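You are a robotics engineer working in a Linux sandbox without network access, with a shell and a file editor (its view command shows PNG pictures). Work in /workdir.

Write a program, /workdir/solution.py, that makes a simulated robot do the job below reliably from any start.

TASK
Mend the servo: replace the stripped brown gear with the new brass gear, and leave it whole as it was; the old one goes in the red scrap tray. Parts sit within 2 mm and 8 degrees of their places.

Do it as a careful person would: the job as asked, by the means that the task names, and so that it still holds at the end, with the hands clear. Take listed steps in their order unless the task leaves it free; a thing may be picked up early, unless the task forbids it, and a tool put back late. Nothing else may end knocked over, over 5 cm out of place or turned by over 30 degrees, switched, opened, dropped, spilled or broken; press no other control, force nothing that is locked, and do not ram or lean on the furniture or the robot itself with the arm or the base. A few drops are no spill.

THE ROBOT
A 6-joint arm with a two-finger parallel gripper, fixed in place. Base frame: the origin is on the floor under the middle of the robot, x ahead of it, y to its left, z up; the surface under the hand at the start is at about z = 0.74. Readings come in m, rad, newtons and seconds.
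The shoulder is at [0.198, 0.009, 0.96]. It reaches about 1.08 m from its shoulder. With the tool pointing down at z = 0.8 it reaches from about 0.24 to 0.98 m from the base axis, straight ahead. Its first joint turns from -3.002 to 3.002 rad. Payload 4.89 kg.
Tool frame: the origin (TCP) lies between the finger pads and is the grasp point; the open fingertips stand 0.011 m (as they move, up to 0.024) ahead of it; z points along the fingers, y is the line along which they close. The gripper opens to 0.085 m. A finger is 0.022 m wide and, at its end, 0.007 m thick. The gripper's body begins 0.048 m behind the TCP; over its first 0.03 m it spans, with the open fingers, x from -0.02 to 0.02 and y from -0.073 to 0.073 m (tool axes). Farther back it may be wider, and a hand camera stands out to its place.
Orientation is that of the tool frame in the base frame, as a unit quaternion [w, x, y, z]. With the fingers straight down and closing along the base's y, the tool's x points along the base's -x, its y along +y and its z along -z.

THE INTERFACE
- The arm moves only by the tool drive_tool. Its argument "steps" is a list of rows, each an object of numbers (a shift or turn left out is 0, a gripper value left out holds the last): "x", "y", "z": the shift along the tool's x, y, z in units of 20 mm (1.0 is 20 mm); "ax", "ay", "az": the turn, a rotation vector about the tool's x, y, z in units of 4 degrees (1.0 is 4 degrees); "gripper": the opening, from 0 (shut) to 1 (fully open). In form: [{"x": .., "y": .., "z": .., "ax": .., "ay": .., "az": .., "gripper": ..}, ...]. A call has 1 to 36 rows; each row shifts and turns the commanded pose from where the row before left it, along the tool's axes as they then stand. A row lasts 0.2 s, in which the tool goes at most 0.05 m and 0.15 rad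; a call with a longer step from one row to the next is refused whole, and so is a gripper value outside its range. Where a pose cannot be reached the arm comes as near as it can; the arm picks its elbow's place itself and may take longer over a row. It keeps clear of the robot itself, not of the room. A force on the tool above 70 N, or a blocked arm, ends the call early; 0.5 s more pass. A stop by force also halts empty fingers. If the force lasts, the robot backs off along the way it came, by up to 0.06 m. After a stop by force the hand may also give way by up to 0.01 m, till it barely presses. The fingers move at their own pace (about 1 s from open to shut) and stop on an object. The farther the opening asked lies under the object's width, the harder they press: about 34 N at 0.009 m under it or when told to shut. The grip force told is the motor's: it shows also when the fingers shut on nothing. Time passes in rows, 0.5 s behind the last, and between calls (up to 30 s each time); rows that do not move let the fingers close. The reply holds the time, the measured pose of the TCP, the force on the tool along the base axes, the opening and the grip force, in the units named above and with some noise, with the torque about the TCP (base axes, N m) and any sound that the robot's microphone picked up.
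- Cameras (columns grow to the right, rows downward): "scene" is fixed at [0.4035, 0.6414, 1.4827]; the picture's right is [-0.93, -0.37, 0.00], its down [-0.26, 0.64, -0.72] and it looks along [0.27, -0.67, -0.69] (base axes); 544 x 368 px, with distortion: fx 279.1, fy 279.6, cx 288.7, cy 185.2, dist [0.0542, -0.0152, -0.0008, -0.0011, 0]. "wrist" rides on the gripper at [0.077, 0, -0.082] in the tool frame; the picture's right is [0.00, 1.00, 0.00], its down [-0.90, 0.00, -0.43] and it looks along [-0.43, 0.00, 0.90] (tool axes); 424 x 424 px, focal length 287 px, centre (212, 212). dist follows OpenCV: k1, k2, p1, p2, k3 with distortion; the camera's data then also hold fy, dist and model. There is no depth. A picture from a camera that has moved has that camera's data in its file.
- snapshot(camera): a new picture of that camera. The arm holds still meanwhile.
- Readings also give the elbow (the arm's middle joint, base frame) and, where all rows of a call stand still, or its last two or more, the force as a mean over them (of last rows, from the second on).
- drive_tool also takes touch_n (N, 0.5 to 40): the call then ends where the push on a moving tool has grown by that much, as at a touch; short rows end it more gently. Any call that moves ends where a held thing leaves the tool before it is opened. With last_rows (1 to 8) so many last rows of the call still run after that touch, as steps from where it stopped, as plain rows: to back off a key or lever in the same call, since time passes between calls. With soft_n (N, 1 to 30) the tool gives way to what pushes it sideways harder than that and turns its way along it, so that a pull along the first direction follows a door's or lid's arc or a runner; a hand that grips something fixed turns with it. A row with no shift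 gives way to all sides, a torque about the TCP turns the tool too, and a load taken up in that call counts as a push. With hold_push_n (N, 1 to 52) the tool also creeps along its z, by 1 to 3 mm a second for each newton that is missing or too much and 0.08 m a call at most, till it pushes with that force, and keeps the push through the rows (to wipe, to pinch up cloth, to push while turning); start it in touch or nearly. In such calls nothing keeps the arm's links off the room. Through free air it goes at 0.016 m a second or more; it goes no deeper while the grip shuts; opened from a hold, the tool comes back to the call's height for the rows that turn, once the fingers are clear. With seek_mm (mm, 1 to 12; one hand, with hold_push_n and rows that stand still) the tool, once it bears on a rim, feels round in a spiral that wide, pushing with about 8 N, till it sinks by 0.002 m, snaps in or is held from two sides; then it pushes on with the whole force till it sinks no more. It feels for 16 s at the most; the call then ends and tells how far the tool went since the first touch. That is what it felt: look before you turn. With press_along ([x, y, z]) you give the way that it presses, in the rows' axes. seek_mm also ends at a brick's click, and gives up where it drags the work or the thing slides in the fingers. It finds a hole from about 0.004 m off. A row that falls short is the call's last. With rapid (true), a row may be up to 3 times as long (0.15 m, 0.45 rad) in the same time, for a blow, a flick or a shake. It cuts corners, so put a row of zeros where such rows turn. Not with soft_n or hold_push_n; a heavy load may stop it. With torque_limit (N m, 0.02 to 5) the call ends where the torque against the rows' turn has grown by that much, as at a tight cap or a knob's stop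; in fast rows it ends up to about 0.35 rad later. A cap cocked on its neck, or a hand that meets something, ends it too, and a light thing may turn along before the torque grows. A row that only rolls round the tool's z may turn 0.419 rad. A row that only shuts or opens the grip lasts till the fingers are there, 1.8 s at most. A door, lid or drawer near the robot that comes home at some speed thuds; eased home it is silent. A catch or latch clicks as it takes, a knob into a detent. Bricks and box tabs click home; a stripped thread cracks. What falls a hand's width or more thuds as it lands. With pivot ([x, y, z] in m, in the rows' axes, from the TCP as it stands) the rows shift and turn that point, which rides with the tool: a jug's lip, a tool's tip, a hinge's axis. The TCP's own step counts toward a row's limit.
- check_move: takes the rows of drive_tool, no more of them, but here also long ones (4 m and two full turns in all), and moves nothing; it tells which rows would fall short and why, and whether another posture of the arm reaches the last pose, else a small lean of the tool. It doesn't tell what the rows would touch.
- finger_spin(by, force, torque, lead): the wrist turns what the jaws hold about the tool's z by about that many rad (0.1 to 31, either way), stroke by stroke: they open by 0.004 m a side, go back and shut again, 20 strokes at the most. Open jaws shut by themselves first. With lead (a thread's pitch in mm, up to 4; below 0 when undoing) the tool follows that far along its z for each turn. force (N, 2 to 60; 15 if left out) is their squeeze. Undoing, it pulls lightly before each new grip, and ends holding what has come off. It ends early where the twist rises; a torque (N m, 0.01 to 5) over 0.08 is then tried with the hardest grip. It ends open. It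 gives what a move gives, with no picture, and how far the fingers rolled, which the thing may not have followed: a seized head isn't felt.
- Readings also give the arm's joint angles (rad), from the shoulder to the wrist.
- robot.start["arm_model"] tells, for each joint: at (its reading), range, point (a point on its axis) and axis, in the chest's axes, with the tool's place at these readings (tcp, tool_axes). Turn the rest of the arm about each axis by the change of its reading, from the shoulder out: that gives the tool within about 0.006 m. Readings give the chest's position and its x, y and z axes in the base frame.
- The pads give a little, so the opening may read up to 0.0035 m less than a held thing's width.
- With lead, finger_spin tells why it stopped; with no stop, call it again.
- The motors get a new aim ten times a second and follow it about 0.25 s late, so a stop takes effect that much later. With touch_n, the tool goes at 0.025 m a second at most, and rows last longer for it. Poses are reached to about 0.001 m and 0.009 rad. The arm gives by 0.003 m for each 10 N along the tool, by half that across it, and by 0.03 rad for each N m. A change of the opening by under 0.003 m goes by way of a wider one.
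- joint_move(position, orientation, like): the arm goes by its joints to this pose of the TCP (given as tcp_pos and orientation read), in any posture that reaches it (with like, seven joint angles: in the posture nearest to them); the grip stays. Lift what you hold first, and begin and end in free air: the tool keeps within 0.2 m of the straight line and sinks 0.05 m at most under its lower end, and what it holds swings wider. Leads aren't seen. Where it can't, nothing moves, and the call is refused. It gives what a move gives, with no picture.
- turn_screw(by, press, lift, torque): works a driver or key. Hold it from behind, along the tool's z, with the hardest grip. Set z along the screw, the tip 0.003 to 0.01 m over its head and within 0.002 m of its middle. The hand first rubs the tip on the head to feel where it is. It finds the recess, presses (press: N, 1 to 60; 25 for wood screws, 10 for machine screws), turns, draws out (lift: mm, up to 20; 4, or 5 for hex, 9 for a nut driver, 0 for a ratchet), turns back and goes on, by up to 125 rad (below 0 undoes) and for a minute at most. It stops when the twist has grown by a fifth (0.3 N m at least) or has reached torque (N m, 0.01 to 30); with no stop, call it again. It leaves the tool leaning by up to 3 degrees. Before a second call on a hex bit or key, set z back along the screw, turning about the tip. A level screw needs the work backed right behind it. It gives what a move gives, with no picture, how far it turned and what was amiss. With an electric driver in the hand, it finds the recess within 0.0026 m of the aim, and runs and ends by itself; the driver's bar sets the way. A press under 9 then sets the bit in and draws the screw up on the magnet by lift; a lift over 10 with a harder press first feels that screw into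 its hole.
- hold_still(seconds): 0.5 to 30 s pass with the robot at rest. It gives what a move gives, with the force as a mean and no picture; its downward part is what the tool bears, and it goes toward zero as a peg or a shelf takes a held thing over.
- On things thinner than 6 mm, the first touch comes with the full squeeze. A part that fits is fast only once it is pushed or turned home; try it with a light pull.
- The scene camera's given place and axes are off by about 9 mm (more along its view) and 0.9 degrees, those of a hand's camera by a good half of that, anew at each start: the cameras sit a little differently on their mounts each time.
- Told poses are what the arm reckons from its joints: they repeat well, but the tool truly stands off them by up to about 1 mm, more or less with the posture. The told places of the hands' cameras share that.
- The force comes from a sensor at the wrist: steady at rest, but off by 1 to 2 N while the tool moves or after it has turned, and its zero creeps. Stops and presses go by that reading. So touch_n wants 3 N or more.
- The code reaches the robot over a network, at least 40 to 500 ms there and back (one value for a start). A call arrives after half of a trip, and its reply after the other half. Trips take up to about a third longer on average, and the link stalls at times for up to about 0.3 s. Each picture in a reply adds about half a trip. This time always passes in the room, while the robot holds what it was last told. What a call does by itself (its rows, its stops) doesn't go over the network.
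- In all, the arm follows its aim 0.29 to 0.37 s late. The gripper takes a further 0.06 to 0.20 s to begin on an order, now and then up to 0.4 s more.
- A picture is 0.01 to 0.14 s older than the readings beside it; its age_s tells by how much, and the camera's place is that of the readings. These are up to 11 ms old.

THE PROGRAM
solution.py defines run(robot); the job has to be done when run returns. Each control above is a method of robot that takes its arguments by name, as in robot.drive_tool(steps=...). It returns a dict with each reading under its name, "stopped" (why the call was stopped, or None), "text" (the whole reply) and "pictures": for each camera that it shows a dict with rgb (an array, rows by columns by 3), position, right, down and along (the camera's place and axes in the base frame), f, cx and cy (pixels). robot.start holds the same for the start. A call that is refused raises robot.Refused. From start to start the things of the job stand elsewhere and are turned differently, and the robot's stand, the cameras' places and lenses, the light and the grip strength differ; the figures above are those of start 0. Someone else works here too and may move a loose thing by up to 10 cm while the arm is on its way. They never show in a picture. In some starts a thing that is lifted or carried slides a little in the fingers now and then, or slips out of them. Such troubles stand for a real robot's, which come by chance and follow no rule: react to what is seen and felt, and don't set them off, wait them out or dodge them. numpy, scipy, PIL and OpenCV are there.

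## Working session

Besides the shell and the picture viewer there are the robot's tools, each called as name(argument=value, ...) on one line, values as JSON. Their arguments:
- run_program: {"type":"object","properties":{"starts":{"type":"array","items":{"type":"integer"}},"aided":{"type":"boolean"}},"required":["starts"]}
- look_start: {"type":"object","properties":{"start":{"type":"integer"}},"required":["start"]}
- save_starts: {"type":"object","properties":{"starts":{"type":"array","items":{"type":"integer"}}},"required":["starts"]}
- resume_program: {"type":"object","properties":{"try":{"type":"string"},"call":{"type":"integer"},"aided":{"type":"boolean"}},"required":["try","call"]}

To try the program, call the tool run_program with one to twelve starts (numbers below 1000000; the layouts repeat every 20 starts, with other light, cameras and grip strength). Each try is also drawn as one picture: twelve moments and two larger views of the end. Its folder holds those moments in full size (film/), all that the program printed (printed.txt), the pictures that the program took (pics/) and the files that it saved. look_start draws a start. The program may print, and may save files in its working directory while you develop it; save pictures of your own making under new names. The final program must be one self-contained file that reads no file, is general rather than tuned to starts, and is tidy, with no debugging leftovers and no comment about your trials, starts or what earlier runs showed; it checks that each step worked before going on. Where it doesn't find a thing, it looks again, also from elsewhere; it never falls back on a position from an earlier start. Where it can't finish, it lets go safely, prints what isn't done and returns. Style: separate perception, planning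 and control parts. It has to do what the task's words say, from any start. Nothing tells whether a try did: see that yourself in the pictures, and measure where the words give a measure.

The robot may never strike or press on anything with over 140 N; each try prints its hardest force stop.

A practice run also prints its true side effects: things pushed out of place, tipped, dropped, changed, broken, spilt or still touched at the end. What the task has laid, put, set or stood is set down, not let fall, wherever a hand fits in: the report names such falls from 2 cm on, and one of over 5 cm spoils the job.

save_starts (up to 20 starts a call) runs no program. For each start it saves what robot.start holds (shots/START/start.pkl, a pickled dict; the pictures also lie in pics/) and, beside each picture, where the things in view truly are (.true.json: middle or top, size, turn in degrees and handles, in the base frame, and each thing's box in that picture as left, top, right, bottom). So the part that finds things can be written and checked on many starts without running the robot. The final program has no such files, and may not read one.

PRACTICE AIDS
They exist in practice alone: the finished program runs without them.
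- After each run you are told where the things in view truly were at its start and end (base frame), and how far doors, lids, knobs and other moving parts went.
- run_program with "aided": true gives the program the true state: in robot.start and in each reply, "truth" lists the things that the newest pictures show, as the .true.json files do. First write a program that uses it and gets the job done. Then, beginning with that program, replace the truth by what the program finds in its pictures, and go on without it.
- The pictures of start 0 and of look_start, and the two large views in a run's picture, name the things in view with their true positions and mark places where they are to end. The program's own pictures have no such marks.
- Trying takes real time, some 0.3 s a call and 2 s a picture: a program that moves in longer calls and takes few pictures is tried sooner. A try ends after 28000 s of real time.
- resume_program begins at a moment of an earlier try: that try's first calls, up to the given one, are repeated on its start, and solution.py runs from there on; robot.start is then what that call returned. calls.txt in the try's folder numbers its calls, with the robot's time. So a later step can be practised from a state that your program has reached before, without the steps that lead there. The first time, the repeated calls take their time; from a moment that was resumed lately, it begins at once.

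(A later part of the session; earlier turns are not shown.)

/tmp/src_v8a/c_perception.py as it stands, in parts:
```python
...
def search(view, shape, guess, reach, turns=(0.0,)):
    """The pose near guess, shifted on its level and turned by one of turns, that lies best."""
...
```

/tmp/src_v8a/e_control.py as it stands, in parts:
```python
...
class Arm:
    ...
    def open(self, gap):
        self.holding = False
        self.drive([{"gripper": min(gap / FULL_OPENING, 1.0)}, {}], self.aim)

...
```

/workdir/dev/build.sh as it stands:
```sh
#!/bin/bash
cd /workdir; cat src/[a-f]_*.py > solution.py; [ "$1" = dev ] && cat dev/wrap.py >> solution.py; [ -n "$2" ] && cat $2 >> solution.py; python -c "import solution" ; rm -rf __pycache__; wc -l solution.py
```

run_program(starts=[0,1,2,3,4,5,6,7,8,9,10,11], aided=true)

```text
start 0: the program ran to its end; ended at 558 s after 298 calls; force stops 0; side effects: none; picture: runs/086_start0/film.png
truly, at the start (base frame, m): servo in its vice middle [0.589, -0.279, 0.779], turned -44.0 degrees; new brass gear middle [0.622, -0.472, 0.75], turned 102.0 degrees; black gear cover middle [0.589, -0.279, 0.808], turned -44.0 degrees; red servo wheel middle [0.578, -0.268, 0.829], turned -44.0 degrees; scrap tray top [0.631, -0.096, 0.744], turned -72.0 degrees
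truly, at the end (base frame, m): servo in its vice middle [0.589, -0.279, 0.779], turned -44.0 degrees; grey output gear middle [0.578, -0.268, 0.819], turned -44.0 degrees; black gear cover middle [0.589, -0.279, 0.808], turned -44.0 degrees; red servo wheel middle [0.578, -0.268, 0.829], turned -44.0 degrees; stripped brown gear middle [0.631, -0.097, 0.75], turned -9.0 degrees; scrap tray top [0.631, -0.096, 0.744], turned -72.0 degrees; red scrap tray middle [0.631, -0.096, 0.755], turned -72.0 degrees; servo leaflet middle [0.865, -0.295, 0.873], turned -88.0 degrees
The servo is mended and the brown gear is in the scrap tray.
TRUTH ok; 63 pics cpu 37; pick(cover)

start 1: the program ran to its end; ended at 460 s after 261 calls; force stops 0; side effects: none; picture: runs/086_start1/film.png
truly, at the start (base frame, m): servo in its vice middle [0.647, -0.359, 0.779], turned -122.0 degrees; new brass gear middle [0.587, -0.605, 0.75], turned -132.0 degrees; black gear cover middle [0.647, -0.359, 0.808], turned -122.0 degrees; red servo wheel middle [0.656, -0.346, 0.829], turned -122.0 degrees; scrap tray top [0.607, -0.182, 0.744], turned -76.0 degrees; white servo tray middle [0.607, -0.617, 0.749], turned -97.0 degrees
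truly, at the end (base frame, m): servo in its vice middle [0.647, -0.359, 0.779], turned -122.0 degrees; black gear cover middle [0.647, -0.359, 0.808], turned -122.0 degrees; red servo wheel middle [0.656, -0.346, 0.829], turned -122.0 degrees; stripped brown gear middle [0.607, -0.182, 0.75], turned -17.0 degrees; scrap tray top [0.607, -0.182, 0.744], turned -76.0 degrees; red scrap tray middle [0.607, -0.182, 0.755], turned -76.0 degrees; servo leaflet middle [0.853, -0.336, 0.873], turned -92.0 degrees
The servo is mended and the brown gear is in the scrap tray.
TRUTH ok; 56 pics cpu 13;

start 2: the program ran to its end; ended at 486 s after 274 calls; force stops 0; side effects: none; picture: runs/086_start2/film.png
truly, at the start (base frame, m): servo in its vice middle [0.679, -0.308, 0.779], turned -61.0 degrees; new brass gear middle [0.583, -0.209, 0.746], turned -81.0 degrees; black gear cover middle [0.679, -0.308, 0.808], turned -61.0 degrees; red servo wheel middle [0.671, -0.294, 0.829], turned -61.0 degrees; scrap tray top [0.609, -0.042, 0.744], turned -77.0 degrees; teal junior t-shirt middle [0.616, 0.299, 0.778], its own corners (two of the hem, then the upper outer ends) [[0.609, 0.276, 0.773], [0.642, 0.297, 0.746], [0.557, 0.323, 0.745], [0.712, 0.36, 0.745]], the middle of its top edge [0.631, 0.369, 0.746], 17% lying open; white laundry tub middle [0.61, 0.31, 0.775], turned 0.0 degrees; red scrap tray middle [0.609, -0.042, 0.755], turned -77.0 degrees
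truly, at the end (base frame, m): servo in its vice middle [0.678, -0.308, 0.779], turned -61.0 degrees; black gear cover middle [0.678, -0.308, 0.808], turned -61.0 degrees; red servo wheel middle [0.671, -0.294, 0.829], turned -61.0 degrees; stripped brown gear middle [0.61, -0.042, 0.75], turned -4.0 degrees; scrap tray top [0.609, -0.042, 0.744], turned -77.0 degrees; red scrap tray middle [0.609, -0.042, 0.755], turned -77.0 degrees; servo leaflet middle [0.865, -0.26, 0.873], turned -90.0 degrees
The servo is mended and the brown gear is in the scrap tray.
TRUTH ok; 56 pics cpu 14;

start 3: the program ran to its end; ended at 503 s after 280 calls; force stops 0; side effects: none; picture: runs/086_start3/film.png
truly, at the start (base frame, m): servo in its vice middle [0.271, 0.493, 0.779], turned -44.0 degrees; new brass gear middle [0.316, 0.612, 0.746], turned -106.0 degrees; black gear cover middle [0.271, 0.493, 0.808], turned -44.0 degrees; red servo wheel middle [0.259, 0.505, 0.829], turned -44.0 degrees; white servo tray middle [0.54, 0.554, 0.749], turned 3.0 degrees; red scrap tray middle [0.122, 0.592, 0.755], turned 0.0 degrees
truly, at the end (base frame, m): servo in its vice middle [0.271, 0.493, 0.779], turned -44.0 degrees; grey output gear middle [0.259, 0.504, 0.819], turned -44.0 degrees; black gear cover middle [0.271, 0.493, 0.808], turned -44.0 degrees; red servo wheel middle [0.259, 0.504, 0.829], turned -44.0 degrees; stripped brown gear middle [0.122, 0.592, 0.75], turned 79.0 degrees; scrap tray top [0.122, 0.592, 0.744], turned 0.0 degrees; red scrap tray middle [0.122, 0.592, 0.755], turned 0.0 degrees; servo leaflet middle [0.312, 0.804, 0.873], turned 4.0 degrees
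The servo is mended and the brown gear is in the scrap tray.
TRUTH ok; 56 pics cpu 12;

start 4: the program ran to its end; ended at 557 s after 291 calls; force stops 0; side effects: none; picture: runs/086_start4/film.png
truly, at the start (base frame, m): servo in its vice middle [0.407, 0.586, 0.779], turned -19.0 degrees; new brass gear middle [0.637, 0.499, 0.75], turned 0.0 degrees; black gear cover middle [0.407, 0.586, 0.808], turned -19.0 degrees; red servo wheel middle [0.392, 0.591, 0.829], turned -19.0 degrees; scrap tray top [0.205, 0.572, 0.744], turned 13.0 degrees; red scrap tray middle [0.205, 0.572, 0.755], turned 13.0 degrees; teal junior t-shirt middle [-0.199, 0.566, 0.778], its own corners (two of the hem, then the upper outer ends) [[-0.176, 0.559, 0.773], [-0.197, 0.592, 0.746], [-0.223, 0.507, 0.745], [-0.259, 0.662, 0.745]], the middle of its top edge [-0.268, 0.581, 0.746], 17% lying open; white laundry tub middle [-0.21, 0.56, 0.775], turned 90.0 degrees
truly, at the end (base frame, m): servo in its vice middle [0.407, 0.586, 0.779], turned -19.0 degrees; black gear cover middle [0.407, 0.586, 0.808], turned -19.0 degrees; red servo wheel middle [0.392, 0.591, 0.829], turned -19.0 degrees; stripped brown gear middle [0.205, 0.572, 0.75], turned 70.0 degrees; scrap tray top [0.205, 0.572, 0.744], turned 13.0 degrees; red scrap tray middle [0.205, 0.572, 0.755], turned 13.0 degrees; servo leaflet middle [0.427, 0.8, 0.873], turned 2.0 degrees
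The servo is mended and the brown gear is in the scrap tray.
TRUTH ok; 56 pics cpu 13;

start 5: the program ran to its end; ended at 488 s after 277 calls; force stops 0; side effects: none; picture: runs/086_start5/film.png
truly, at the start (base frame, m): servo in its vice middle [0.578, -0.268, 0.779], turned -78.0 degrees; new brass gear middle [0.673, -0.438, 0.746], turned 174.0 degrees; black gear cover middle [0.578, -0.268, 0.808], turned -78.0 degrees; red servo wheel middle [0.575, -0.252, 0.829], turned -78.0 degrees; scrap tray top [0.712, -0.238, 0.744], turned 175.0 degrees
truly, at the end (base frame, m): servo in its vice middle [0.578, -0.268, 0.779], turned -78.0 degrees; grey output gear middle [0.575, -0.252, 0.819], turned -78.0 degrees; black gear cover middle [0.578, -0.268, 0.808], turned -78.0 degrees; red servo wheel middle [0.575, -0.252, 0.829], turned -78.0 degrees; stripped brown gear middle [0.712, -0.238, 0.75], turned -18.0 degrees; scrap tray top [0.712, -0.238, 0.744], turned 175.0 degrees; red scrap tray middle [0.712, -0.238, 0.755], turned 175.0 degrees; servo leaflet middle [0.914, -0.332, 0.873], turned -89.0 degrees
The servo is mended and the brown gear is in the scrap tray.
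TRUTH ok; 56 pics cpu 12;

start 6: the program ran to its end; ended at 486 s after 281 calls; force stops 0; side effects: none; picture: runs/086_start6/film.png
truly, at the start (base frame, m): servo in its vice middle [0.323, 0.546, 0.779], turned 7.0 degrees; black gear cover middle [0.323, 0.546, 0.808], turned 7.0 degrees; red servo wheel middle [0.307, 0.544, 0.829], turned 7.0 degrees; scrap tray top [0.162, 0.589, 0.744], turned 20.0 degrees; red scrap tray middle [0.162, 0.589, 0.755], turned 20.0 degrees; teal junior t-shirt middle [-0.199, 0.566, 0.778], its own corners (two of the hem, then the upper outer ends) [[-0.176, 0.559, 0.773], [-0.197, 0.592, 0.746], [-0.223, 0.507, 0.745], [-0.26, 0.662, 0.745]], the middle of its top edge [-0.269, 0.581, 0.746], 17% lying open; white laundry tub middle [-0.21, 0.56, 0.775], turned 90.0 degrees; servo leaflet middle [0.332, 0.803, 0.873], turned 0.0 degrees
truly, at the end (base frame, m): servo in its vice middle [0.323, 0.546, 0.779], turned 7.0 degrees; grey output gear middle [0.307, 0.544, 0.819], turned 7.0 degrees; black gear cover middle [0.323, 0.546, 0.808], turned 7.0 degrees; red servo wheel middle [0.307, 0.544, 0.829], turned 7.0 degrees; stripped brown gear middle [0.161, 0.59, 0.75], turned 75.0 degrees; scrap tray top [0.162, 0.589, 0.744], turned 20.0 degrees; red scrap tray middle [0.162, 0.589, 0.755], turned 20.0 degrees; servo leaflet middle [0.332, 0.803, 0.873], turned 0.0 degrees
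The servo is mended and the brown gear is in the scrap tray.
TRUTH ok; 56 pics cpu 12;

start 7: the program ran to its end; ended at 603 s after 303 calls; force stops 0; side effects: none; picture: runs/086_start7/film.png
truly, at the start (base frame, m): servo in its vice middle [0.338, 0.6, 0.779], turned -25.0 degrees; new brass gear middle [0.543, 0.601, 0.75], turned -113.0 degrees; black gear cover middle [0.338, 0.6, 0.808], turned -25.0 degrees; red servo wheel middle [0.323, 0.607, 0.829], turned -25.0 degrees; scrap tray top [0.186, 0.618, 0.744], turned 0.0 degrees; red scrap tray middle [0.186, 0.618, 0.755], turned 0.0 degrees
truly, at the end (base frame, m): servo in its vice middle [0.337, 0.6, 0.779], turned -25.0 degrees; black gear cover middle [0.337, 0.6, 0.808], turned -25.0 degrees; red servo wheel middle [0.323, 0.607, 0.829], turned -25.0 degrees; stripped brown gear middle [0.187, 0.618, 0.75], turned 73.0 degrees; scrap tray top [0.186, 0.618, 0.744], turned 0.0 degrees; red scrap tray middle [0.186, 0.618, 0.755], turned 0.0 degrees; servo leaflet middle [0.424, 0.802, 0.873], turned 1.0 degrees
The servo is mended and the brown gear is in the scrap tray.
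TRUTH ok; 56 pics cpu 12; SANK

start 8: the program ran to its end; ended at 567 s after 296 calls; force stops 0; side effects: none; picture: runs/086_start8/film.png
truly, at the start (base frame, m): servo in its vice middle [0.248, 0.634, 0.779], turned -8.0 degrees; new brass gear middle [0.327, 0.509, 0.746], turned -57.0 degrees; black gear cover middle [0.248, 0.634, 0.808], turned -8.0 degrees; red servo wheel middle [0.232, 0.636, 0.829], turned -8.0 degrees; scrap tray top [0.295, 0.379, 0.744], turned 90.0 degrees; teal junior t-shirt middle [-0.249, 0.566, 0.778], its own corners (two of the hem, then the upper outer ends) [[-0.226, 0.559, 0.773], [-0.247, 0.592, 0.746], [-0.273, 0.507, 0.745], [-0.31, 0.662, 0.745]], the middle of its top edge [-0.319, 0.581, 0.746], 17% lying open; white laundry tub middle [-0.26, 0.56, 0.775], turned 90.0 degrees
truly, at the end (base frame, m): servo in its vice middle [0.248, 0.634, 0.779], turned -8.0 degrees; black gear cover middle [0.248, 0.634, 0.808], turned -8.0 degrees; red servo wheel middle [0.232, 0.636, 0.829], turned -8.0 degrees; stripped brown gear middle [0.296, 0.379, 0.75], turned 52.0 degrees; scrap tray top [0.295, 0.379, 0.744], turned 90.0 degrees; red scrap tray middle [0.295, 0.379, 0.755], turned 90.0 degrees
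The servo is mended and the brown gear is in the scrap tray.
TRUTH ok; 67 pics cpu 24; pick(brass gear)

start 9: the program ran to its end; ended at 494 s after 284 calls; force stops 0; side effects: none; picture: runs/086_start9/film.png
truly, at the start (base frame, m): servo in its vice middle [0.677, -0.277, 0.779], turned -85.0 degrees; new brass gear middle [0.631, -0.472, 0.75], turned -48.0 degrees; black gear cover middle [0.677, -0.277, 0.808], turned -85.0 degrees; red servo wheel middle [0.676, -0.261, 0.829], turned -85.0 degrees; scrap tray top [0.7, -0.097, 0.744], turned -80.0 degrees; teal junior t-shirt middle [0.666, 0.3, 0.778], its own corners (two of the hem, then the upper outer ends) [[0.659, 0.276, 0.773], [0.691, 0.298, 0.746], [0.607, 0.323, 0.745], [0.761, 0.36, 0.745]], the middle of its top edge [0.681, 0.369, 0.746], 17% lying open; red scrap tray middle [0.7, -0.097, 0.755], turned -80.0 degrees; white laundry tub middle [0.66, 0.31, 0.775], turned 0.0 degrees
truly, at the end (base frame, m): servo in its vice middle [0.677, -0.277, 0.779], turned -85.0 degrees; black gear cover middle [0.677, -0.277, 0.808], turned -85.0 degrees; red servo wheel middle [0.676, -0.261, 0.829], turned -85.0 degrees; stripped brown gear middle [0.7, -0.097, 0.75], turned -8.0 degrees; scrap tray top [0.7, -0.097, 0.744], turned -80.0 degrees; red scrap tray middle [0.7, -0.097, 0.755], turned -80.0 degrees; servo leaflet middle [0.907, -0.2, 0.873], turned -90.0 degrees
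The servo is mended and the brown gear is in the scrap tray.
TRUTH ok; 56 pics cpu 13;

start 10: the program ran to its end; ended at 532 s after 278 calls; force stops 0; side effects: none; picture: runs/086_start10/film.png
truly, at the start (base frame, m): servo in its vice middle [0.372, 0.566, 0.779], turned -41.0 degrees; new brass gear middle [0.533, 0.416, 0.746], turned -163.0 degrees; black gear cover middle [0.372, 0.566, 0.808], turned -41.0 degrees; red servo wheel middle [0.36, 0.576, 0.829], turned -41.0 degrees; scrap tray top [0.152, 0.566, 0.744], turned 16.0 degrees; red scrap tray middle [0.152, 0.566, 0.755], turned 16.0 degrees; servo leaflet middle [0.315, 0.819, 0.873], turned 1.0 degrees; white servo tray middle [0.638, 0.57, 0.749], turned 0.0 degrees
truly, at the end (base frame, m): servo in its vice middle [0.371, 0.566, 0.779], turned -41.0 degrees; black gear cover middle [0.371, 0.566, 0.808], turned -41.0 degrees; red servo wheel middle [0.359, 0.576, 0.829], turned -41.0 degrees; stripped brown gear middle [0.152, 0.565, 0.75], turned 68.0 degrees; scrap tray top [0.152, 0.566, 0.744], turned 16.0 degrees; red scrap tray middle [0.152, 0.566, 0.755], turned 16.0 degrees; servo leaflet middle [0.315, 0.819, 0.873], turned 1.0 degrees
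The servo is mended and the brown gear is in the scrap tray.
TRUTH ok; 56 pics cpu 13; SANK

start 11: the program ran to its end; ended at 483 s after 271 calls; force stops 0; side effects: none; picture: runs/086_start11/film.png
truly, at the start (base frame, m): servo in its vice middle [0.534, -0.283, 0.779], turned -48.0 degrees; new brass gear middle [0.665, -0.228, 0.746], turned 177.0 degrees; black gear cover middle [0.534, -0.283, 0.808], turned -48.0 degrees; red servo wheel middle [0.523, -0.271, 0.829], turned -48.0 degrees; scrap tray top [0.603, -0.067, 0.744], turned -84.0 degrees; red scrap tray middle [0.603, -0.067, 0.755], turned -84.0 degrees; white servo tray middle [0.615, -0.515, 0.749], turned -90.0 degrees
truly, at the end (base frame, m): servo in its vice middle [0.533, -0.283, 0.779], turned -48.0 degrees; grey output gear middle [0.523, -0.271, 0.819], turned -48.0 degrees; black gear cover middle [0.533, -0.283, 0.808], turned -47.0 degrees; red servo wheel middle [0.523, -0.271, 0.829], turned -47.0 degrees; stripped brown gear middle [0.603, -0.066, 0.75], turned -7.0 degrees; scrap tray top [0.603, -0.067, 0.744], turned -84.0 degrees; red scrap tray middle [0.603, -0.067, 0.755], turned -84.0 degrees; servo leaflet middle [0.85, -0.268, 0.873], turned -93.0 degrees
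The servo is mended and the brown gear is in the scrap tray.
TRUTH ok; 56 pics cpu 12;
```

```bash
cd /workdir && cat src/[a-f]_*.py > dev/final_v8.py && rm -rf /tmp/src_v8 && cp -r src /tmp/src_v8 && dev/build.sh dev /tmp/x_slip.py
```

```text
1572 solution.py
```

run_program(starts=[12,13,14,15,16,17,18,19,20,21,22,23], aided=true)

```text
start 12: the program ran to its end; ended at 630 s after 340 calls; force stops 0; side effects: none; picture: runs/087_start12/film.png
truly, at the start (base frame, m): servo in its vice middle [0.661, -0.272, 0.779], turned -108.0 degrees; new brass gear middle [0.663, -0.154, 0.746], turned -43.0 degrees; black gear cover middle [0.661, -0.272, 0.808], turned -108.0 degrees; red servo wheel middle [0.666, -0.257, 0.829], turned -108.0 degrees; scrap tray top [0.776, -0.096, 0.744], turned -103.0 degrees
truly, at the end (base frame, m): servo in its vice middle [0.661, -0.272, 0.779], turned -108.0 degrees; grey output gear middle [0.666, -0.256, 0.819], turned -108.0 degrees; black gear cover middle [0.661, -0.272, 0.808], turned -108.0 degrees; red servo wheel middle [0.666, -0.256, 0.829], turned -108.0 degrees; stripped brown gear middle [0.776, -0.097, 0.75], turned -7.0 degrees; scrap tray top [0.776, -0.096, 0.744], turned -103.0 degrees; red scrap tray middle [0.776, -0.096, 0.755], turned -103.0 degrees; servo leaflet middle [0.962, -0.299, 0.873], turned -88.0 degrees
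The servo is mended and the brown gear is in the scrap tray.
TRUTH ok; 76 pics cpu 55; DROP cover 0 z0.754; HOLE=0; DROP brass 0 z0.746; GEAR=0

start 13: the program ran to its end; ended at 719 s after 346 calls; force stops 0; side effects: none; picture: runs/087_start13/film.png
truly, at the start (base frame, m): servo in its vice middle [0.634, -0.299, 0.779], turned -115.0 degrees; new brass gear middle [0.553, -0.588, 0.75], turned -26.0 degrees; black gear cover middle [0.634, -0.299, 0.808], turned -115.0 degrees; red servo wheel middle [0.64, -0.285, 0.829], turned -115.0 degrees; scrap tray top [0.625, -0.132, 0.744], turned -113.0 degrees; teal junior t-shirt middle [0.616, 0.249, 0.778], its own corners (two of the hem, then the upper outer ends) [[0.609, 0.226, 0.773], [0.642, 0.247, 0.746], [0.557, 0.273, 0.745], [0.712, 0.31, 0.745]], the middle of its top edge [0.631, 0.319, 0.746], 17% lying open; white laundry tub middle [0.61, 0.26, 0.775], turned 0.0 degrees; red scrap tray middle [0.625, -0.132, 0.755], turned -113.0 degrees
truly, at the end (base frame, m): servo in its vice middle [0.634, -0.299, 0.779], turned -115.0 degrees; black gear cover middle [0.634, -0.299, 0.808], turned -115.0 degrees; red servo wheel middle [0.64, -0.285, 0.829], turned -114.0 degrees; stripped brown gear middle [0.625, -0.133, 0.75], turned -12.0 degrees; scrap tray top [0.625, -0.132, 0.744], turned -113.0 degrees; red scrap tray middle [0.625, -0.132, 0.755], turned -113.0 degrees; servo leaflet middle [0.856, -0.245, 0.873], turned -89.0 degrees
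The servo is mended and the brown gear is in the scrap tray.
TRUTH ok; 77 pics cpu 46; DROP outpu 0 z0.752; GEAR=0; DROP cover 0 z0.754; HOLE=0

start 14: the program ran to its end; ended at 730 s after 367 calls; force stops 0; side effects: none; picture: runs/087_start14/film.png
truly, at the start (base frame, m): servo in its vice middle [0.605, -0.206, 0.779], turned -75.0 degrees; new brass gear middle [0.579, -0.373, 0.746], turned 14.0 degrees; black gear cover middle [0.605, -0.206, 0.808], turned -75.0 degrees; red servo wheel middle [0.601, -0.19, 0.829], turned -75.0 degrees; scrap tray top [0.681, -0.043, 0.744], turned -82.0 degrees
truly, at the end (base frame, m): servo in its vice middle [0.605, -0.205, 0.779], turned -75.0 degrees; grey output gear middle [0.6, -0.19, 0.819], turned -76.0 degrees; black gear cover middle [0.605, -0.205, 0.808], turned -76.0 degrees; red servo wheel middle [0.6, -0.19, 0.829], turned -76.0 degrees; stripped brown gear middle [0.682, -0.042, 0.75], turned -4.0 degrees; scrap tray top [0.681, -0.043, 0.744], turned -82.0 degrees; red scrap tray middle [0.681, -0.043, 0.755], turned -82.0 degrees; servo leaflet middle [0.903, -0.254, 0.873], turned -86.0 degrees
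The servo is mended and the brown gear is in the scrap tray.
TRUTH ok; 80 pics cpu 43; DROP brass 0 z0.746; GEAR=0; DROP cover 0 z0.754; HOLE=0

start 15: the program ran to its end; ended at 783 s after 375 calls; force stops 0; side effects: none; picture: runs/087_start15/film.png
truly, at the start (base frame, m): servo in its vice middle [0.526, -0.296, 0.779], turned -84.0 degrees; new brass gear middle [0.635, -0.374, 0.746], turned 135.0 degrees; black gear cover middle [0.526, -0.296, 0.808], turned -84.0 degrees; red servo wheel middle [0.525, -0.28, 0.829], turned -84.0 degrees; scrap tray top [0.659, -0.269, 0.744], turned -13.0 degrees; white servo tray middle [0.607, -0.533, 0.749], turned -89.0 degrees; red scrap tray middle [0.659, -0.269, 0.755], turned -13.0 degrees
truly, at the end (base frame, m): servo in its vice middle [0.526, -0.296, 0.779], turned -84.0 degrees; grey output gear middle [0.524, -0.28, 0.819], turned -71.0 degrees; black gear cover middle [0.526, -0.296, 0.808], turned -84.0 degrees; red servo wheel middle [0.525, -0.28, 0.829], turned -84.0 degrees; stripped brown gear middle [0.659, -0.269, 0.75], turned -22.0 degrees; scrap tray top [0.66, -0.269, 0.744], turned -13.0 degrees; servo leaflet middle [0.849, -0.256, 0.873], turned -91.0 degrees; red scrap tray middle [0.66, -0.269, 0.755], turned -13.0 degrees; white servo tray middle [0.607, -0.533, 0.749], turned -89.0 degrees
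The servo is mended and the brown gear is in the scrap tray.
TRUTH ok; 89 pics cpu 51; stopped in row 10: the held thing left the tool; GEAR=0; DROP brass 0 z0.746; GEAR=0; DROP cover 0 z0.754; HOLE=0

start 16: the program ran to its end; ended at 1273 s after 574 calls; force stops 0; side effects: servo worn was dropped, not set down; picture: runs/087_start16/film.png
truly, at the start (base frame, m): servo in its vice middle [0.289, 0.577, 0.779], turned 1.0 degrees; new brass gear middle [0.369, 0.482, 0.746], turned -108.0 degrees; black gear cover middle [0.289, 0.577, 0.808], turned 1.0 degrees; red servo wheel middle [0.273, 0.577, 0.829], turned 1.0 degrees; scrap tray top [0.11, 0.599, 0.744], turned -35.0 degrees; red scrap tray middle [0.11, 0.599, 0.755], turned -35.0 degrees; servo leaflet middle [0.313, 0.817, 0.873], turned 1.0 degrees; teal junior t-shirt middle [-0.249, 0.566, 0.778], its own corners (two of the hem, then the upper outer ends) [[-0.226, 0.559, 0.773], [-0.247, 0.592, 0.746], [-0.273, 0.507, 0.745], [-0.309, 0.662, 0.745]], the middle of its top edge [-0.318, 0.581, 0.746], 17% lying open
truly, at the end (base frame, m): servo in its vice middle [0.289, 0.577, 0.779], turned 1.0 degrees; black gear cover middle [0.296, 0.443, 0.754], turned 1.0 degrees; red servo wheel middle [0.226, 0.473, 0.745], turned 2.0 degrees; scrap tray top [0.107, 0.601, 0.744], turned -35.0 degrees; teal junior t-shirt middle [-0.249, 0.566, 0.778], its own corners (two of the hem, then the upper outer ends) [[-0.226, 0.559, 0.773], [-0.247, 0.592, 0.746], [-0.273, 0.507, 0.745], [-0.309, 0.662, 0.745]], the middle of its top edge [-0.318, 0.581, 0.746], 17% lying open; white laundry tub middle [-0.26, 0.56, 0.775], turned 90.0 degrees
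Stopped: the bearing was not found. Not done: see that the bearing is on the output gear; fit the cover; fit the wheel; see that the brown gear is still in the scrap tray.
TRUTH ['wheel[-48.8 -102.9 -84.0]@1/0', 'cover[4.7 -134.1 -54.0]@0/0', 'bearing[-65.0 2.4 -73.0]@-28/90', 'brown']; 205 pics cpu 103; DROP outpu 113 z0.748; _RIM=113; _RIM=113; GEAR=0; DROP brown 0 z0.75

start 17: the program ran to its end; ended at 439 s after 158 calls; force stops 0; side effects: none; picture: runs/087_start17/film.png
truly, at the start (base frame, m): servo in its vice middle [0.274, 0.509, 0.779], turned 10.0 degrees; new brass gear middle [0.511, 0.406, 0.746], turned -44.0 degrees; black gear cover middle [0.274, 0.509, 0.808], turned 10.0 degrees; red servo wheel middle [0.258, 0.506, 0.829], turned 10.0 degrees; scrap tray top [0.125, 0.629, 0.744], turned 0.0 degrees; teal junior t-shirt middle [-0.249, 0.566, 0.778], its own corners (two of the hem, then the upper outer ends) [[-0.226, 0.559, 0.773], [-0.247, 0.592, 0.746], [-0.273, 0.507, 0.745], [-0.309, 0.662, 0.745]], the middle of its top edge [-0.318, 0.581, 0.746], 17% lying open; white laundry tub middle [-0.26, 0.56, 0.775], turned 90.0 degrees; red scrap tray middle [0.125, 0.629, 0.755], turned 0.0 degrees
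truly, at the end (base frame, m): servo in its vice middle [0.274, 0.509, 0.779], turned 10.0 degrees; new brass gear middle [0.511, 0.406, 0.746], turned -44.0 degrees; black gear cover middle [0.274, 0.509, 0.808], turned 10.0 degrees; red servo wheel middle [0.252, 0.507, 0.833], turned 12.0 degrees; servo leaflet middle [0.303, 0.808, 0.873], turned 0.0 degrees; red scrap tray middle [0.125, 0.629, 0.755], turned 0.0 degrees
Stopped: the wheel was not found. Not done: take off the wheel; take off the cover; take off the output gear; put the brown gear in the scrap tray; fit the brass gear; fit the output gear; see that the bearing is on the output gear; fit the cover; fit the wheel; see that the brown gear is still in the scrap tray.
TRUTH ['wheel[-6.0 1.9 -8.0]@2/44', 'brass[214.6 -142.6 -62.0]@-54/0', '?']; 67 pics cpu 200; DROP wheel 44 z0.833

start 18: the program ran to its end; ended at 657 s after 335 calls; force stops 0; side effects: none; picture: runs/087_start18/film.png
truly, at the start (base frame, m): servo in its vice middle [0.632, -0.257, 0.779], turned -134.0 degrees; new brass gear middle [0.605, -0.517, 0.75], turned -150.0 degrees; black gear cover middle [0.632, -0.257, 0.808], turned -134.0 degrees; red servo wheel middle [0.643, -0.246, 0.829], turned -134.0 degrees; scrap tray top [0.664, -0.046, 0.744], turned -98.0 degrees
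truly, at the end (base frame, m): servo in its vice middle [0.632, -0.257, 0.779], turned -134.0 degrees; black gear cover middle [0.632, -0.257, 0.808], turned -134.0 degrees; red servo wheel middle [0.643, -0.246, 0.829], turned -134.0 degrees; stripped brown gear middle [0.665, -0.046, 0.75], turned -4.0 degrees; scrap tray top [0.664, -0.046, 0.744], turned -98.0 degrees; red scrap tray middle [0.664, -0.046, 0.755], turned -98.0 degrees; servo leaflet middle [0.914, -0.193, 0.873], turned -91.0 degrees
The servo is mended and the brown gear is in the scrap tray.
TRUTH ok; 77 pics cpu 40; DROP cover 0 z0.754; HOLE=0; DROP outpu 0 z0.752; GEAR=0

start 19: the program ran to its end; ended at 860 s after 430 calls; force stops 0; side effects: none; picture: runs/087_start19/film.png
truly, at the start (base frame, m): servo in its vice middle [0.552, -0.391, 0.779], turned -44.0 degrees; black gear cover middle [0.552, -0.391, 0.808], turned -44.0 degrees; red servo wheel middle [0.541, -0.379, 0.829], turned -44.0 degrees; scrap tray top [0.621, -0.211, 0.744], turned -66.0 degrees; teal junior t-shirt middle [0.616, 0.149, 0.778], its own corners (two of the hem, then the upper outer ends) [[0.609, 0.126, 0.773], [0.642, 0.147, 0.746], [0.557, 0.173, 0.745], [0.712, 0.21, 0.745]], the middle of its top edge [0.631, 0.219, 0.746], 17% lying open; white laundry tub middle [0.61, 0.16, 0.775], turned 0.0 degrees; red scrap tray middle [0.621, -0.211, 0.755], turned -66.0 degrees
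truly, at the end (base frame, m): servo in its vice middle [0.552, -0.39, 0.779], turned -44.0 degrees; grey output gear middle [0.54, -0.38, 0.819], turned 46.0 degrees; black gear cover middle [0.552, -0.39, 0.808], turned -44.0 degrees; red servo wheel middle [0.54, -0.379, 0.829], turned -44.0 degrees; stripped brown gear middle [0.621, -0.211, 0.75], turned -19.0 degrees; scrap tray top [0.621, -0.211, 0.744], turned -66.0 degrees; red scrap tray middle [0.621, -0.211, 0.755], turned -66.0 degrees; servo leaflet middle [0.865, -0.455, 0.873], turned -92.0 degrees
The servo is mended and the brown gear is in the scrap tray.
TRUTH ok; 98 pics cpu 66; DROP outpu 112 z0.748; _RIM=112; _RIM=101; GEAR=0; DROP cover 0 z0.754; HOLE=0

start 20: the program ran to its end; ended at 1219 s after 614 calls; force stops 0; side effects: none; picture: runs/087_start20/film.png
truly, at the start (base frame, m): servo in its vice middle [0.59, -0.279, 0.779], turned -44.0 degrees; new brass gear middle [0.622, -0.471, 0.75], turned 102.0 degrees; grey output gear middle [0.578, -0.268, 0.819], turned -44.0 degrees; black gear cover middle [0.59, -0.279, 0.808], turned -44.0 degrees; red servo wheel middle [0.578, -0.268, 0.829], turned -44.0 degrees; scrap tray top [0.631, -0.096, 0.744], turned -72.0 degrees; red scrap tray middle [0.631, -0.096, 0.755], turned -72.0 degrees; servo leaflet middle [0.865, -0.295, 0.873], turned -88.0 degrees
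truly, at the end (base frame, m): servo in its vice middle [0.59, -0.279, 0.779], turned -44.0 degrees; silver second gear middle [0.578, -0.268, 0.803], turned -44.0 degrees; new brass gear middle [0.591, -0.28, 0.808], turned 95.0 degrees; grey output gear middle [0.578, -0.268, 0.819], turned 6.0 degrees; ball bearing middle [0.528, -0.241, 0.742], turned -53.0 degrees; black gear cover middle [0.493, -0.35, 0.754], turned -44.0 degrees; red servo wheel middle [0.513, -0.2, 0.745], turned -44.0 degrees; stripped brown gear middle [0.63, -0.096, 0.75], turned -8.0 degrees; scrap tray top [0.631, -0.096, 0.744], turned -72.0 degrees; red scrap tray middle [0.631, -0.096, 0.755], turned -72.0 degrees; servo leaflet middle [0.865, -0.295, 0.873], turned -88.0 degrees; white servo tray middle [0.621, -0.511, 0.749], turned -92.0 degrees
Stopped: each try with the bearing failed. Not done: see that the bearing is on the output gear; fit the cover; fit the wheel; see that the brown gear is still in the scrap tray.
TRUTH ['wheel[-94.3 3.3 -84.0]@-0/0', 'cover[-20.5 -118.5 -54.0]@-0/0', 'bearing[-55.0 -15.7 -73.0]@-9/0']; 165 pics cpu 80; DROP outpu 113 z0.748; GEAR=113; _RIM=113; _RIM=113; GEAR=0; stopped in row 5: the held thing left the tool; GEAR=0; DROP outpu 0 z0.752; GEAR=0; RING=0; lower(); pick(bearing); lower(); pick(bearing); lower(); pick(bearing); lower(); pick(bearing); lower(); pick(bearing); lower(); pick(bearing); lower(); pick(bearing); lower(); pick(bearing); lower(); pick(bearing); lower(); pick(bearing); lower(); pick(bearing)

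start 21: the program ran to its end; ended at 658 s after 345 calls; force stops 0; side effects: none; picture: runs/087_start21/film.png
truly, at the start (base frame, m): servo in its vice middle [0.647, -0.359, 0.779], turned -122.0 degrees; new brass gear middle [0.587, -0.605, 0.75], turned -132.0 degrees; black gear cover middle [0.647, -0.359, 0.808], turned -122.0 degrees; red servo wheel middle [0.656, -0.346, 0.829], turned -122.0 degrees; scrap tray top [0.607, -0.182, 0.744], turned -76.0 degrees; white servo tray middle [0.607, -0.617, 0.749], turned -97.0 degrees; red scrap tray middle [0.607, -0.182, 0.755], turned -76.0 degrees; servo leaflet middle [0.853, -0.336, 0.873], turned -92.0 degrees
truly, at the end (base frame, m): servo in its vice middle [0.647, -0.359, 0.779], turned -122.0 degrees; black gear cover middle [0.647, -0.359, 0.808], turned -122.0 degrees; red servo wheel middle [0.656, -0.346, 0.829], turned -122.0 degrees; stripped brown gear middle [0.608, -0.183, 0.75], turned -17.0 degrees; scrap tray top [0.607, -0.182, 0.744], turned -76.0 degrees; red scrap tray middle [0.607, -0.182, 0.755], turned -76.0 degrees; servo leaflet middle [0.853, -0.336, 0.873], turned -92.0 degrees
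The servo is mended and the brown gear is in the scrap tray.
TRUTH ok; 77 pics cpu 49; DROP outpu 0 z0.752; GEAR=0; DROP cover 0 z0.754; HOLE=0

start 22: the program ran to its end; ended at 768 s after 423 calls; force stops 0; side effects: none; picture: runs/087_start22/film.png
truly, at the start (base frame, m): servo in its vice middle [0.679, -0.308, 0.779], turned -61.0 degrees; new brass gear middle [0.583, -0.209, 0.746], turned -81.0 degrees; black gear cover middle [0.679, -0.308, 0.808], turned -61.0 degrees; red servo wheel middle [0.671, -0.294, 0.829], turned -61.0 degrees; scrap tray top [0.609, -0.042, 0.744], turned -77.0 degrees; teal junior t-shirt middle [0.616, 0.299, 0.778], its own corners (two of the hem, then the upper outer ends) [[0.609, 0.276, 0.773], [0.642, 0.297, 0.746], [0.557, 0.323, 0.745], [0.712, 0.36, 0.745]], the middle of its top edge [0.631, 0.369, 0.746], 17% lying open; white laundry tub middle [0.61, 0.31, 0.775], turned 0.0 degrees; red scrap tray middle [0.609, -0.042, 0.755], turned -77.0 degrees
truly, at the end (base frame, m): servo in its vice middle [0.678, -0.308, 0.779], turned -61.0 degrees; black gear cover middle [0.678, -0.308, 0.808], turned -61.0 degrees; red servo wheel middle [0.671, -0.294, 0.829], turned -60.0 degrees; stripped brown gear middle [0.609, -0.042, 0.75], turned -3.0 degrees; scrap tray top [0.609, -0.042, 0.744], turned -77.0 degrees; red scrap tray middle [0.609, -0.042, 0.755], turned -77.0 degrees; servo leaflet middle [0.865, -0.26, 0.873], turned -90.0 degrees
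The servo is mended and the brown gear is in the scrap tray.
TRUTH ok; 97 pics cpu 41; DROP wheel 0 z0.83; DROP outpu 0 z0.752; GEAR=0; RING=0; pick(cover); HOLE=0

start 23: the program ran to its end; ended at 1002 s after 524 calls; force stops 0; side effects: none; picture: runs/087_start23/film.png
truly, at the start (base frame, m): servo in its vice middle [0.271, 0.493, 0.779], turned -44.0 degrees; new brass gear middle [0.316, 0.612, 0.746], turned -106.0 degrees; black gear cover middle [0.271, 0.493, 0.808], turned -44.0 degrees; red servo wheel middle [0.259, 0.505, 0.829], turned -44.0 degrees; scrap tray top [0.122, 0.592, 0.744], turned 0.0 degrees; red scrap tray middle [0.122, 0.592, 0.755], turned 0.0 degrees; teal junior t-shirt middle [-0.249, 0.566, 0.778], its own corners (two of the hem, then the upper outer ends) [[-0.226, 0.559, 0.773], [-0.247, 0.592, 0.746], [-0.273, 0.507, 0.745], [-0.309, 0.662, 0.745]], the middle of its top edge [-0.318, 0.581, 0.746], 17% lying open; white laundry tub middle [-0.26, 0.56, 0.775], turned 90.0 degrees
truly, at the end (base frame, m): servo in its vice middle [0.271, 0.493, 0.779], turned -44.0 degrees; grey output gear middle [0.259, 0.505, 0.819], turned 46.0 degrees; black gear cover middle [0.271, 0.493, 0.808], turned -44.0 degrees; red servo wheel middle [0.259, 0.505, 0.829], turned -44.0 degrees; stripped brown gear middle [0.123, 0.592, 0.75], turned 78.0 degrees; scrap tray top [0.122, 0.592, 0.744], turned 0.0 degrees; red scrap tray middle [0.122, 0.592, 0.755], turned 0.0 degrees; servo leaflet middle [0.312, 0.804, 0.873], turned 4.0 degrees
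The servo is mended and the brown gear is in the scrap tray.
TRUTH ['bearing[-1.0 0.3 -0.0]@-26/180']; 131 pics cpu 85; DROP outpu 112 z0.748; _RIM=112; lower(); pick(output gear); _RIM=112; _RIM=112; GEAR=0; RING=180; DROP cover 0 z0.754; HOLE=0
```

```bash
cd /workdir && grep -n "pick(bearing)" runs/087_start20/log.txt | head -4; n=$(grep -n "> pick(bearing)" runs/087_start20/log.txt | head -1 | cut -d: -f1); sed -n "$n,+34p" runs/087_start20/log.txt | cut -c1-170; grep -B1 "= lower.*False" runs/087_start20/log.txt | grep TOUCH | cut -c1-140; echo; grep -n "|bearing" runs/087_start16/log.txt | cut -c1-220; cat dev/sheet.py
```

```text
1091:  > pick(bearing)
1110:  = pick(bearing) -> False
1124:  > pick(bearing)
1145:  = pick(bearing) -> False
  > pick(bearing)
    846.7 n2 [577.5 -267.9 885.3]@90.9/0.3 F[-0.9 -0.3 -0.2] g30.5  
    > locate(bearing)
      851.4 n20 [527.4 -241.1 884.9]@-164.3/0.3 F[1.1 0.2 3.2] g30.5  
      pic 123
      = recognise(view123, BEARING, [527.69 -241.04 740.21]@-44.3/0.0, 0.0250, 0.4189) -> ([527.74 -241.31 740.21]@-44.3/0.0, 0.9356)
      855.4 n15 [527.9 -240.4 801.5]@135.7/0.2 F[0.1 -0.2 0.3] g30.5  
      pic 124
      = recognise(view124, BEARING, [527.74 -241.31 740.21]@-44.3/0.0, 0.0080, 0.4189) -> ([527.63 -240.97 740.21]@-44.3/0.0, 0.8314)
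      = refine (view123, view124) BEARING [527.93 -241.26 739.49]@-44.3/0.0 -> ([528.02 -241.31 739.21]@-44.3/0.0, 0.8480)
    = locate(bearing) -> [528.02 -241.31 739.21]@-44.3/0.0
    857.2 n3 [527.9 -240.6 800.5]@135.7/0.2 F[-0.3 0.9 0.8] g30.5  
    858.7 n4 [528.2 -240.9 800.3]@136.0/0.2 F[-0.0 0.7 0.6] g30.5  
    860.3 n4 [528.3 -241.0 800.4]@135.7/0.3 F[-0.4 0.9 1.1] g30.5  
    = trim [-0.1 0.7 0.6] -> [0.3 0.3 0.5] in 2
      862.5 n11t [528.5 -241.2 777.3]@135.7/0.1 F[0.1 0.0 0.2] g30.5 stopped in row 8: TOUCH 
    = lower(0.7649) -> False
    863.7 n2 [528.5 -241.3 777.3]@135.7/0.3 F[-0.0 -0.2 -0.3] g30.5  
    865.0 n3 [528.4 -240.7 812.7]@135.7/0.3 F[0.0 -0.9 -0.5] g30.5  
  = pick(bearing) -> False
= fit(bearing) -> None
> is_on_gear(bearing)
  > sees_seated(bearing)
    866.4 n3 [528.3 -241.1 885.3]@135.7/0.3 F[-0.3 -0.7 -1.2] g30.5  
    869.7 n13 [578.5 -268.1 884.9]@-164.4/0.2 F[0.9 -0.6 0.9] g30.5  
    pic 125
    = recognise(view125, BEARING, [577.67 -268.10 812.90]@-44.4/0.0, 0.0250, 0.4189) -> ([564.02 -272.05 812.90]@-44.4/0.0, 0.4050)
    874.8 n20 [578.0 -268.5 884.9]@91.0/0.2 F[-0.9 -0.3 -1.5] g30.5  
    pic 126
    = recognise(view126, BEARING, [577.67 -268.10 812.90]@-44.4/0.0, 0.0250, 0.4189) -> ([579.45 -258.15 812.90]@-44.4/0.0, 0.4556)
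  = sees_seated(bearing) -> False
= is_on_gear(bearing) -> False
> fit(bearing)
  > pick(bearing)
    876.3 n2 [578.0 -268.5 884.9]@91.0/0.2 F[-0.9 0.0 -1.4] g30.5  
      862.5 n11t [528.5 -241.2 777.3]@135.7/0.1 F[0.1 0.0 0.2] g30.5 stopped in row 8: TOUCH 
      897.1 n11t [528.2 -241.7 777.3]@-179.2/0.4 F[0.6 0.2 -0.6] g30.5 stopped in row 8: TOUCH 
      930.0 n11t [528.3 -241.6 777.4]@0.9/0.3 F[1.0 0.4 1.1] g30.5 stopped in row 8: TOUCH 
      968.1 n11t [524.2 -241.5 777.4]@0.9/0.3 F[0.4 0.8 0.2] g30.5 stopped in row 8: TOUCH 
      1007.6 n11t [521.0 -241.2 777.4]@0.9/0.3 F[-0.8 -0.2 0.6] g30.5 stopped in row 8: TOUCH 
      1050.1 n11t [521.5 -241.6 777.6]@1.0/0.4 F[-1.0 0.7 2.1] g30.5 stopped in row 8: TOUCH 
      1085.7 n11t [532.0 -241.8 777.5]@-179.2/0.4 F[-0.9 -0.1 1.1] g30.5 stopped in row 8: TOUCH 
      1117.3 n11t [531.7 -241.0 777.4]@-179.1/0.4 F[0.0 0.6 0.1] g30.5 stopped in row 8: TOUCH 
      1147.5 n11t [535.1 -240.9 777.4]@-179.3/0.5 F[-0.2 0.4 1.4] g30.5 stopped in row 8: TOUCH 
      1180.3 n11t [528.2 -237.5 777.3]@-89.4/0.4 F[-0.1 0.1 -0.2] g30.5 stopped in row 8: TOUCH 
      1213.4 n11t [528.1 -244.9 781.8]@90.8/0.3 F[-0.2 0.4 0.9] g30.5 stopped in row 7: TOUCH 

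233:    214.7 n5 [273.0 577.7 857.3]@-178.5/0.1 F[-0.3 0.5 -0.7] g9.6   |output [273 577 834]@1.0/1 |bearing [273 577 830]@1.0/1
237:      216.3 n2 [272.7 577.4 884.5]@-178.5/0.1 F[-0.3 -0.3 -0.6] g9.6   |output [272 577 861]@1.0/1 |bearing [272 577 857]@1.0/1
238:      218.8 n7 [146.0 472.5 884.9]@-178.5/0.1 F[-0.3 -0.4 -0.1] g16.4   |output [148 535 748]@-32.0/113 |bearing [208 578 749]@-27.0/90 |scrap [106 601 755]@-35.0/0
import sys,glob,cv2,numpy as np
fs=sorted(glob.glob(f"/workdir/runs/{sys.argv[1]}/pics/*wrist.png"),key=lambda f:int(f.split("/")[-1].split("_")[0]))[int(sys.argv[2]):int(sys.argv[3])]
S=200; ims=[]
for f in fs:
    im=cv2.resize(cv2.imread(f),(S,S),interpolation=cv2.INTER_AREA); cv2.putText(im,f.split('/')[-1][:3],(2,14),0,0.5,(0,255,0),1); ims.append(im)
while len(ims)%8: ims.append(ims[0]*0)
cv2.imwrite('/tmp/sheet_%s.png'%sys.argv[1],np.vstack([np.hstack(ims[i:i+8]) for i in range(0,len(ims),8)]))
```

```bash
cd /workdir && python - <<'E'
import glob,re
for f in sorted(glob.glob('runs/*/log.txt')):
    L=open(f).read().split('\n'); last=None; n=0
    for i,l in enumerate(L):
        m=re.search(r'> pick\((.*?)[,)]',l)
        if m: last=m.group(1); n+=1; j=i
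        if 'left the tool' in l: print(f[5:-8],last,n,l.strip()[:60],'|',' '.join(l.split('|')[1:])[:110])
print(len(glob.glob('runs/*/log.txt')))
E
```

```text
018_start9 output gear 6 292.2 n5 [586.6 -343.7 814.4]@94.5/0.2 F[-0.4 -0.5 1.3] g0.0 | output [587 -344 752]@-85.0/0  bearing [587 -344 748]@-85.0/0
019_start2 output gear 6 408.5 n5 [541.3 -270.3 890.4]@119.1/0.3 F[-1.1 0.1 0.4] g0.0 | output [547 -268 752]@-60.0/0  bearing [548 -268 748]@-56.0/0
027_start25001 output gear 6 358.6 n3 [463.6 -342.3 895.1]@57.9/0.3 F[0.3 0.3 0.4] g0.0 s | 
027_start30006 brass gear 5 282.5 n7 [630.9 499.4 792.8]@-141.4/0.2 F[-0.5 0.0 -0.3] g0. | 
037_start600005 cover 7 423.6 n3 [470.7 -308.7 895.7]@101.8/0.1 F[-0.2 0.4 0.3] g0.0 | 
042_start9 cover 4 208.2 n10 [577.5 -182.9 803.7]@94.6/0.4 F[0.9 -1.1 -0.1] g0. | gear [574 -157 754]@-83.0/0
043_start14 brass gear 8 451.9 n11 [614.6 -244.4 895.1]@104.6/0.3 F[0.2 -2.0 -1.6] g0 | brass [618 -297 747]@35.0/130
045_start810210 brass gear 5 291.9 n16 [473.2 473.5 894.3]@-178.3/0.3 F[-2.0 0.2 -0.6] g0 | brass [517 430 746]@-174.0/0
046_start810210 brown gear 5 289.1 n21 [240.9 582.5 894.5]@-149.7/0.2 F[0.6 -1.0 -0.5] g0 | brown [271 584 746]@62.0/180
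046_start821231 brass gear 6 343.8 n5 [666.6 -228.7 894.6]@160.9/0.2 F[0.4 -0.2 -0.1] g0. | brass [655 -295 747]@126.0/131
052_start810210 brown gear 1 349.1 n4 [266.7 582.5 884.3]@-162.8/0.4 F[-0.6 0.3 -0.2] g0. | brown [286 542 746]@-19.0/0
053_start2 output gear 3 193.6 n11 [530.4 -278.7 883.0]@119.3/0.3 F[0.7 -0.1 -0.4] g0 | output [572 -293 752]@-62.0/0  bearing [571 -294 748]@-62.0/0
053_start2 brass gear 9 616.0 n7 [593.2 -229.6 786.7]@135.3/0.3 F[0.0 -0.2 -0.1] g0. | brass [600 -235 747]@101.0/131
053_start2 output gear 13 893.0 n3 [570.6 -293.6 895.2]@74.9/0.4 F[-0.1 -0.6 -0.7] g0. | output [563 -290 752]@-75.0/0  bearing [563 -290 749]@-75.0/0
058_start711021 brown gear 5 1103.1 n3 [830.3 -433.6 831.1]@11.4/2.2 F[-7.4 4.9 6.2] g48. | leaflet [910 -341 876]@-90.0/3
058_start711021 brown gear 5 1161.1 n3 [844.2 -259.9 858.2]@0.1/0.6 F[-1.3 1.5 3.1] g34.8 | leaflet [910 -339 876]@-90.0/3
082_start1 output gear 6 396.1 n30 [443.9 -358.8 885.0]@94.9/0.2 F[0.2 -2.4 -0.8] g0. | output [460 -346 752]@-103.0/0
082_start1 output gear 7 458.6 n3 [460.5 -345.4 894.6]@94.3/0.1 F[-0.1 0.0 -0.1] g0.0 | 
082_start1 cover 12 1186.6 n12 [391.7 -424.8 894.4]@-137.0/31.8 F[-0.6 1.1 0.6]  | gear [311 -542 759]@-33.0/161
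082_start2 brass gear 5 272.2 n5 [584.7 -208.7 894.4]@160.4/0.1 F[0.2 0.1 0.5] g0.0  | brass [580 -220 746]@-66.0/0
085_start4 wheel 18 1576.9 n5 [370.9 472.8 885.7]@149.3/0.4 F[-0.6 0.0 -0.7] g0. | 
085_start5 bearing 10 711.8 n3 [445.6 -121.5 768.5]@101.8/0.2 F[0.5 1.4 3.0] g0.0  | bearing [435 -124 743]@138.0/180
087_start15 output gear 3 218.7 n10 [444.0 -207.9 818.2]@95.8/0.2 F[1.4 -1.1 -0.9] g0. | output [438 -204 752]@-82.0/0  bearing [438 -204 748]@-82.0/0
087_start20 output gear 8 576.3 n5 [381.1 -270.8 895.4]@-125.2/0.1 F[-0.4 0.2 -0.2] g0 | output [377 -269 752]@38.0/0
235
```

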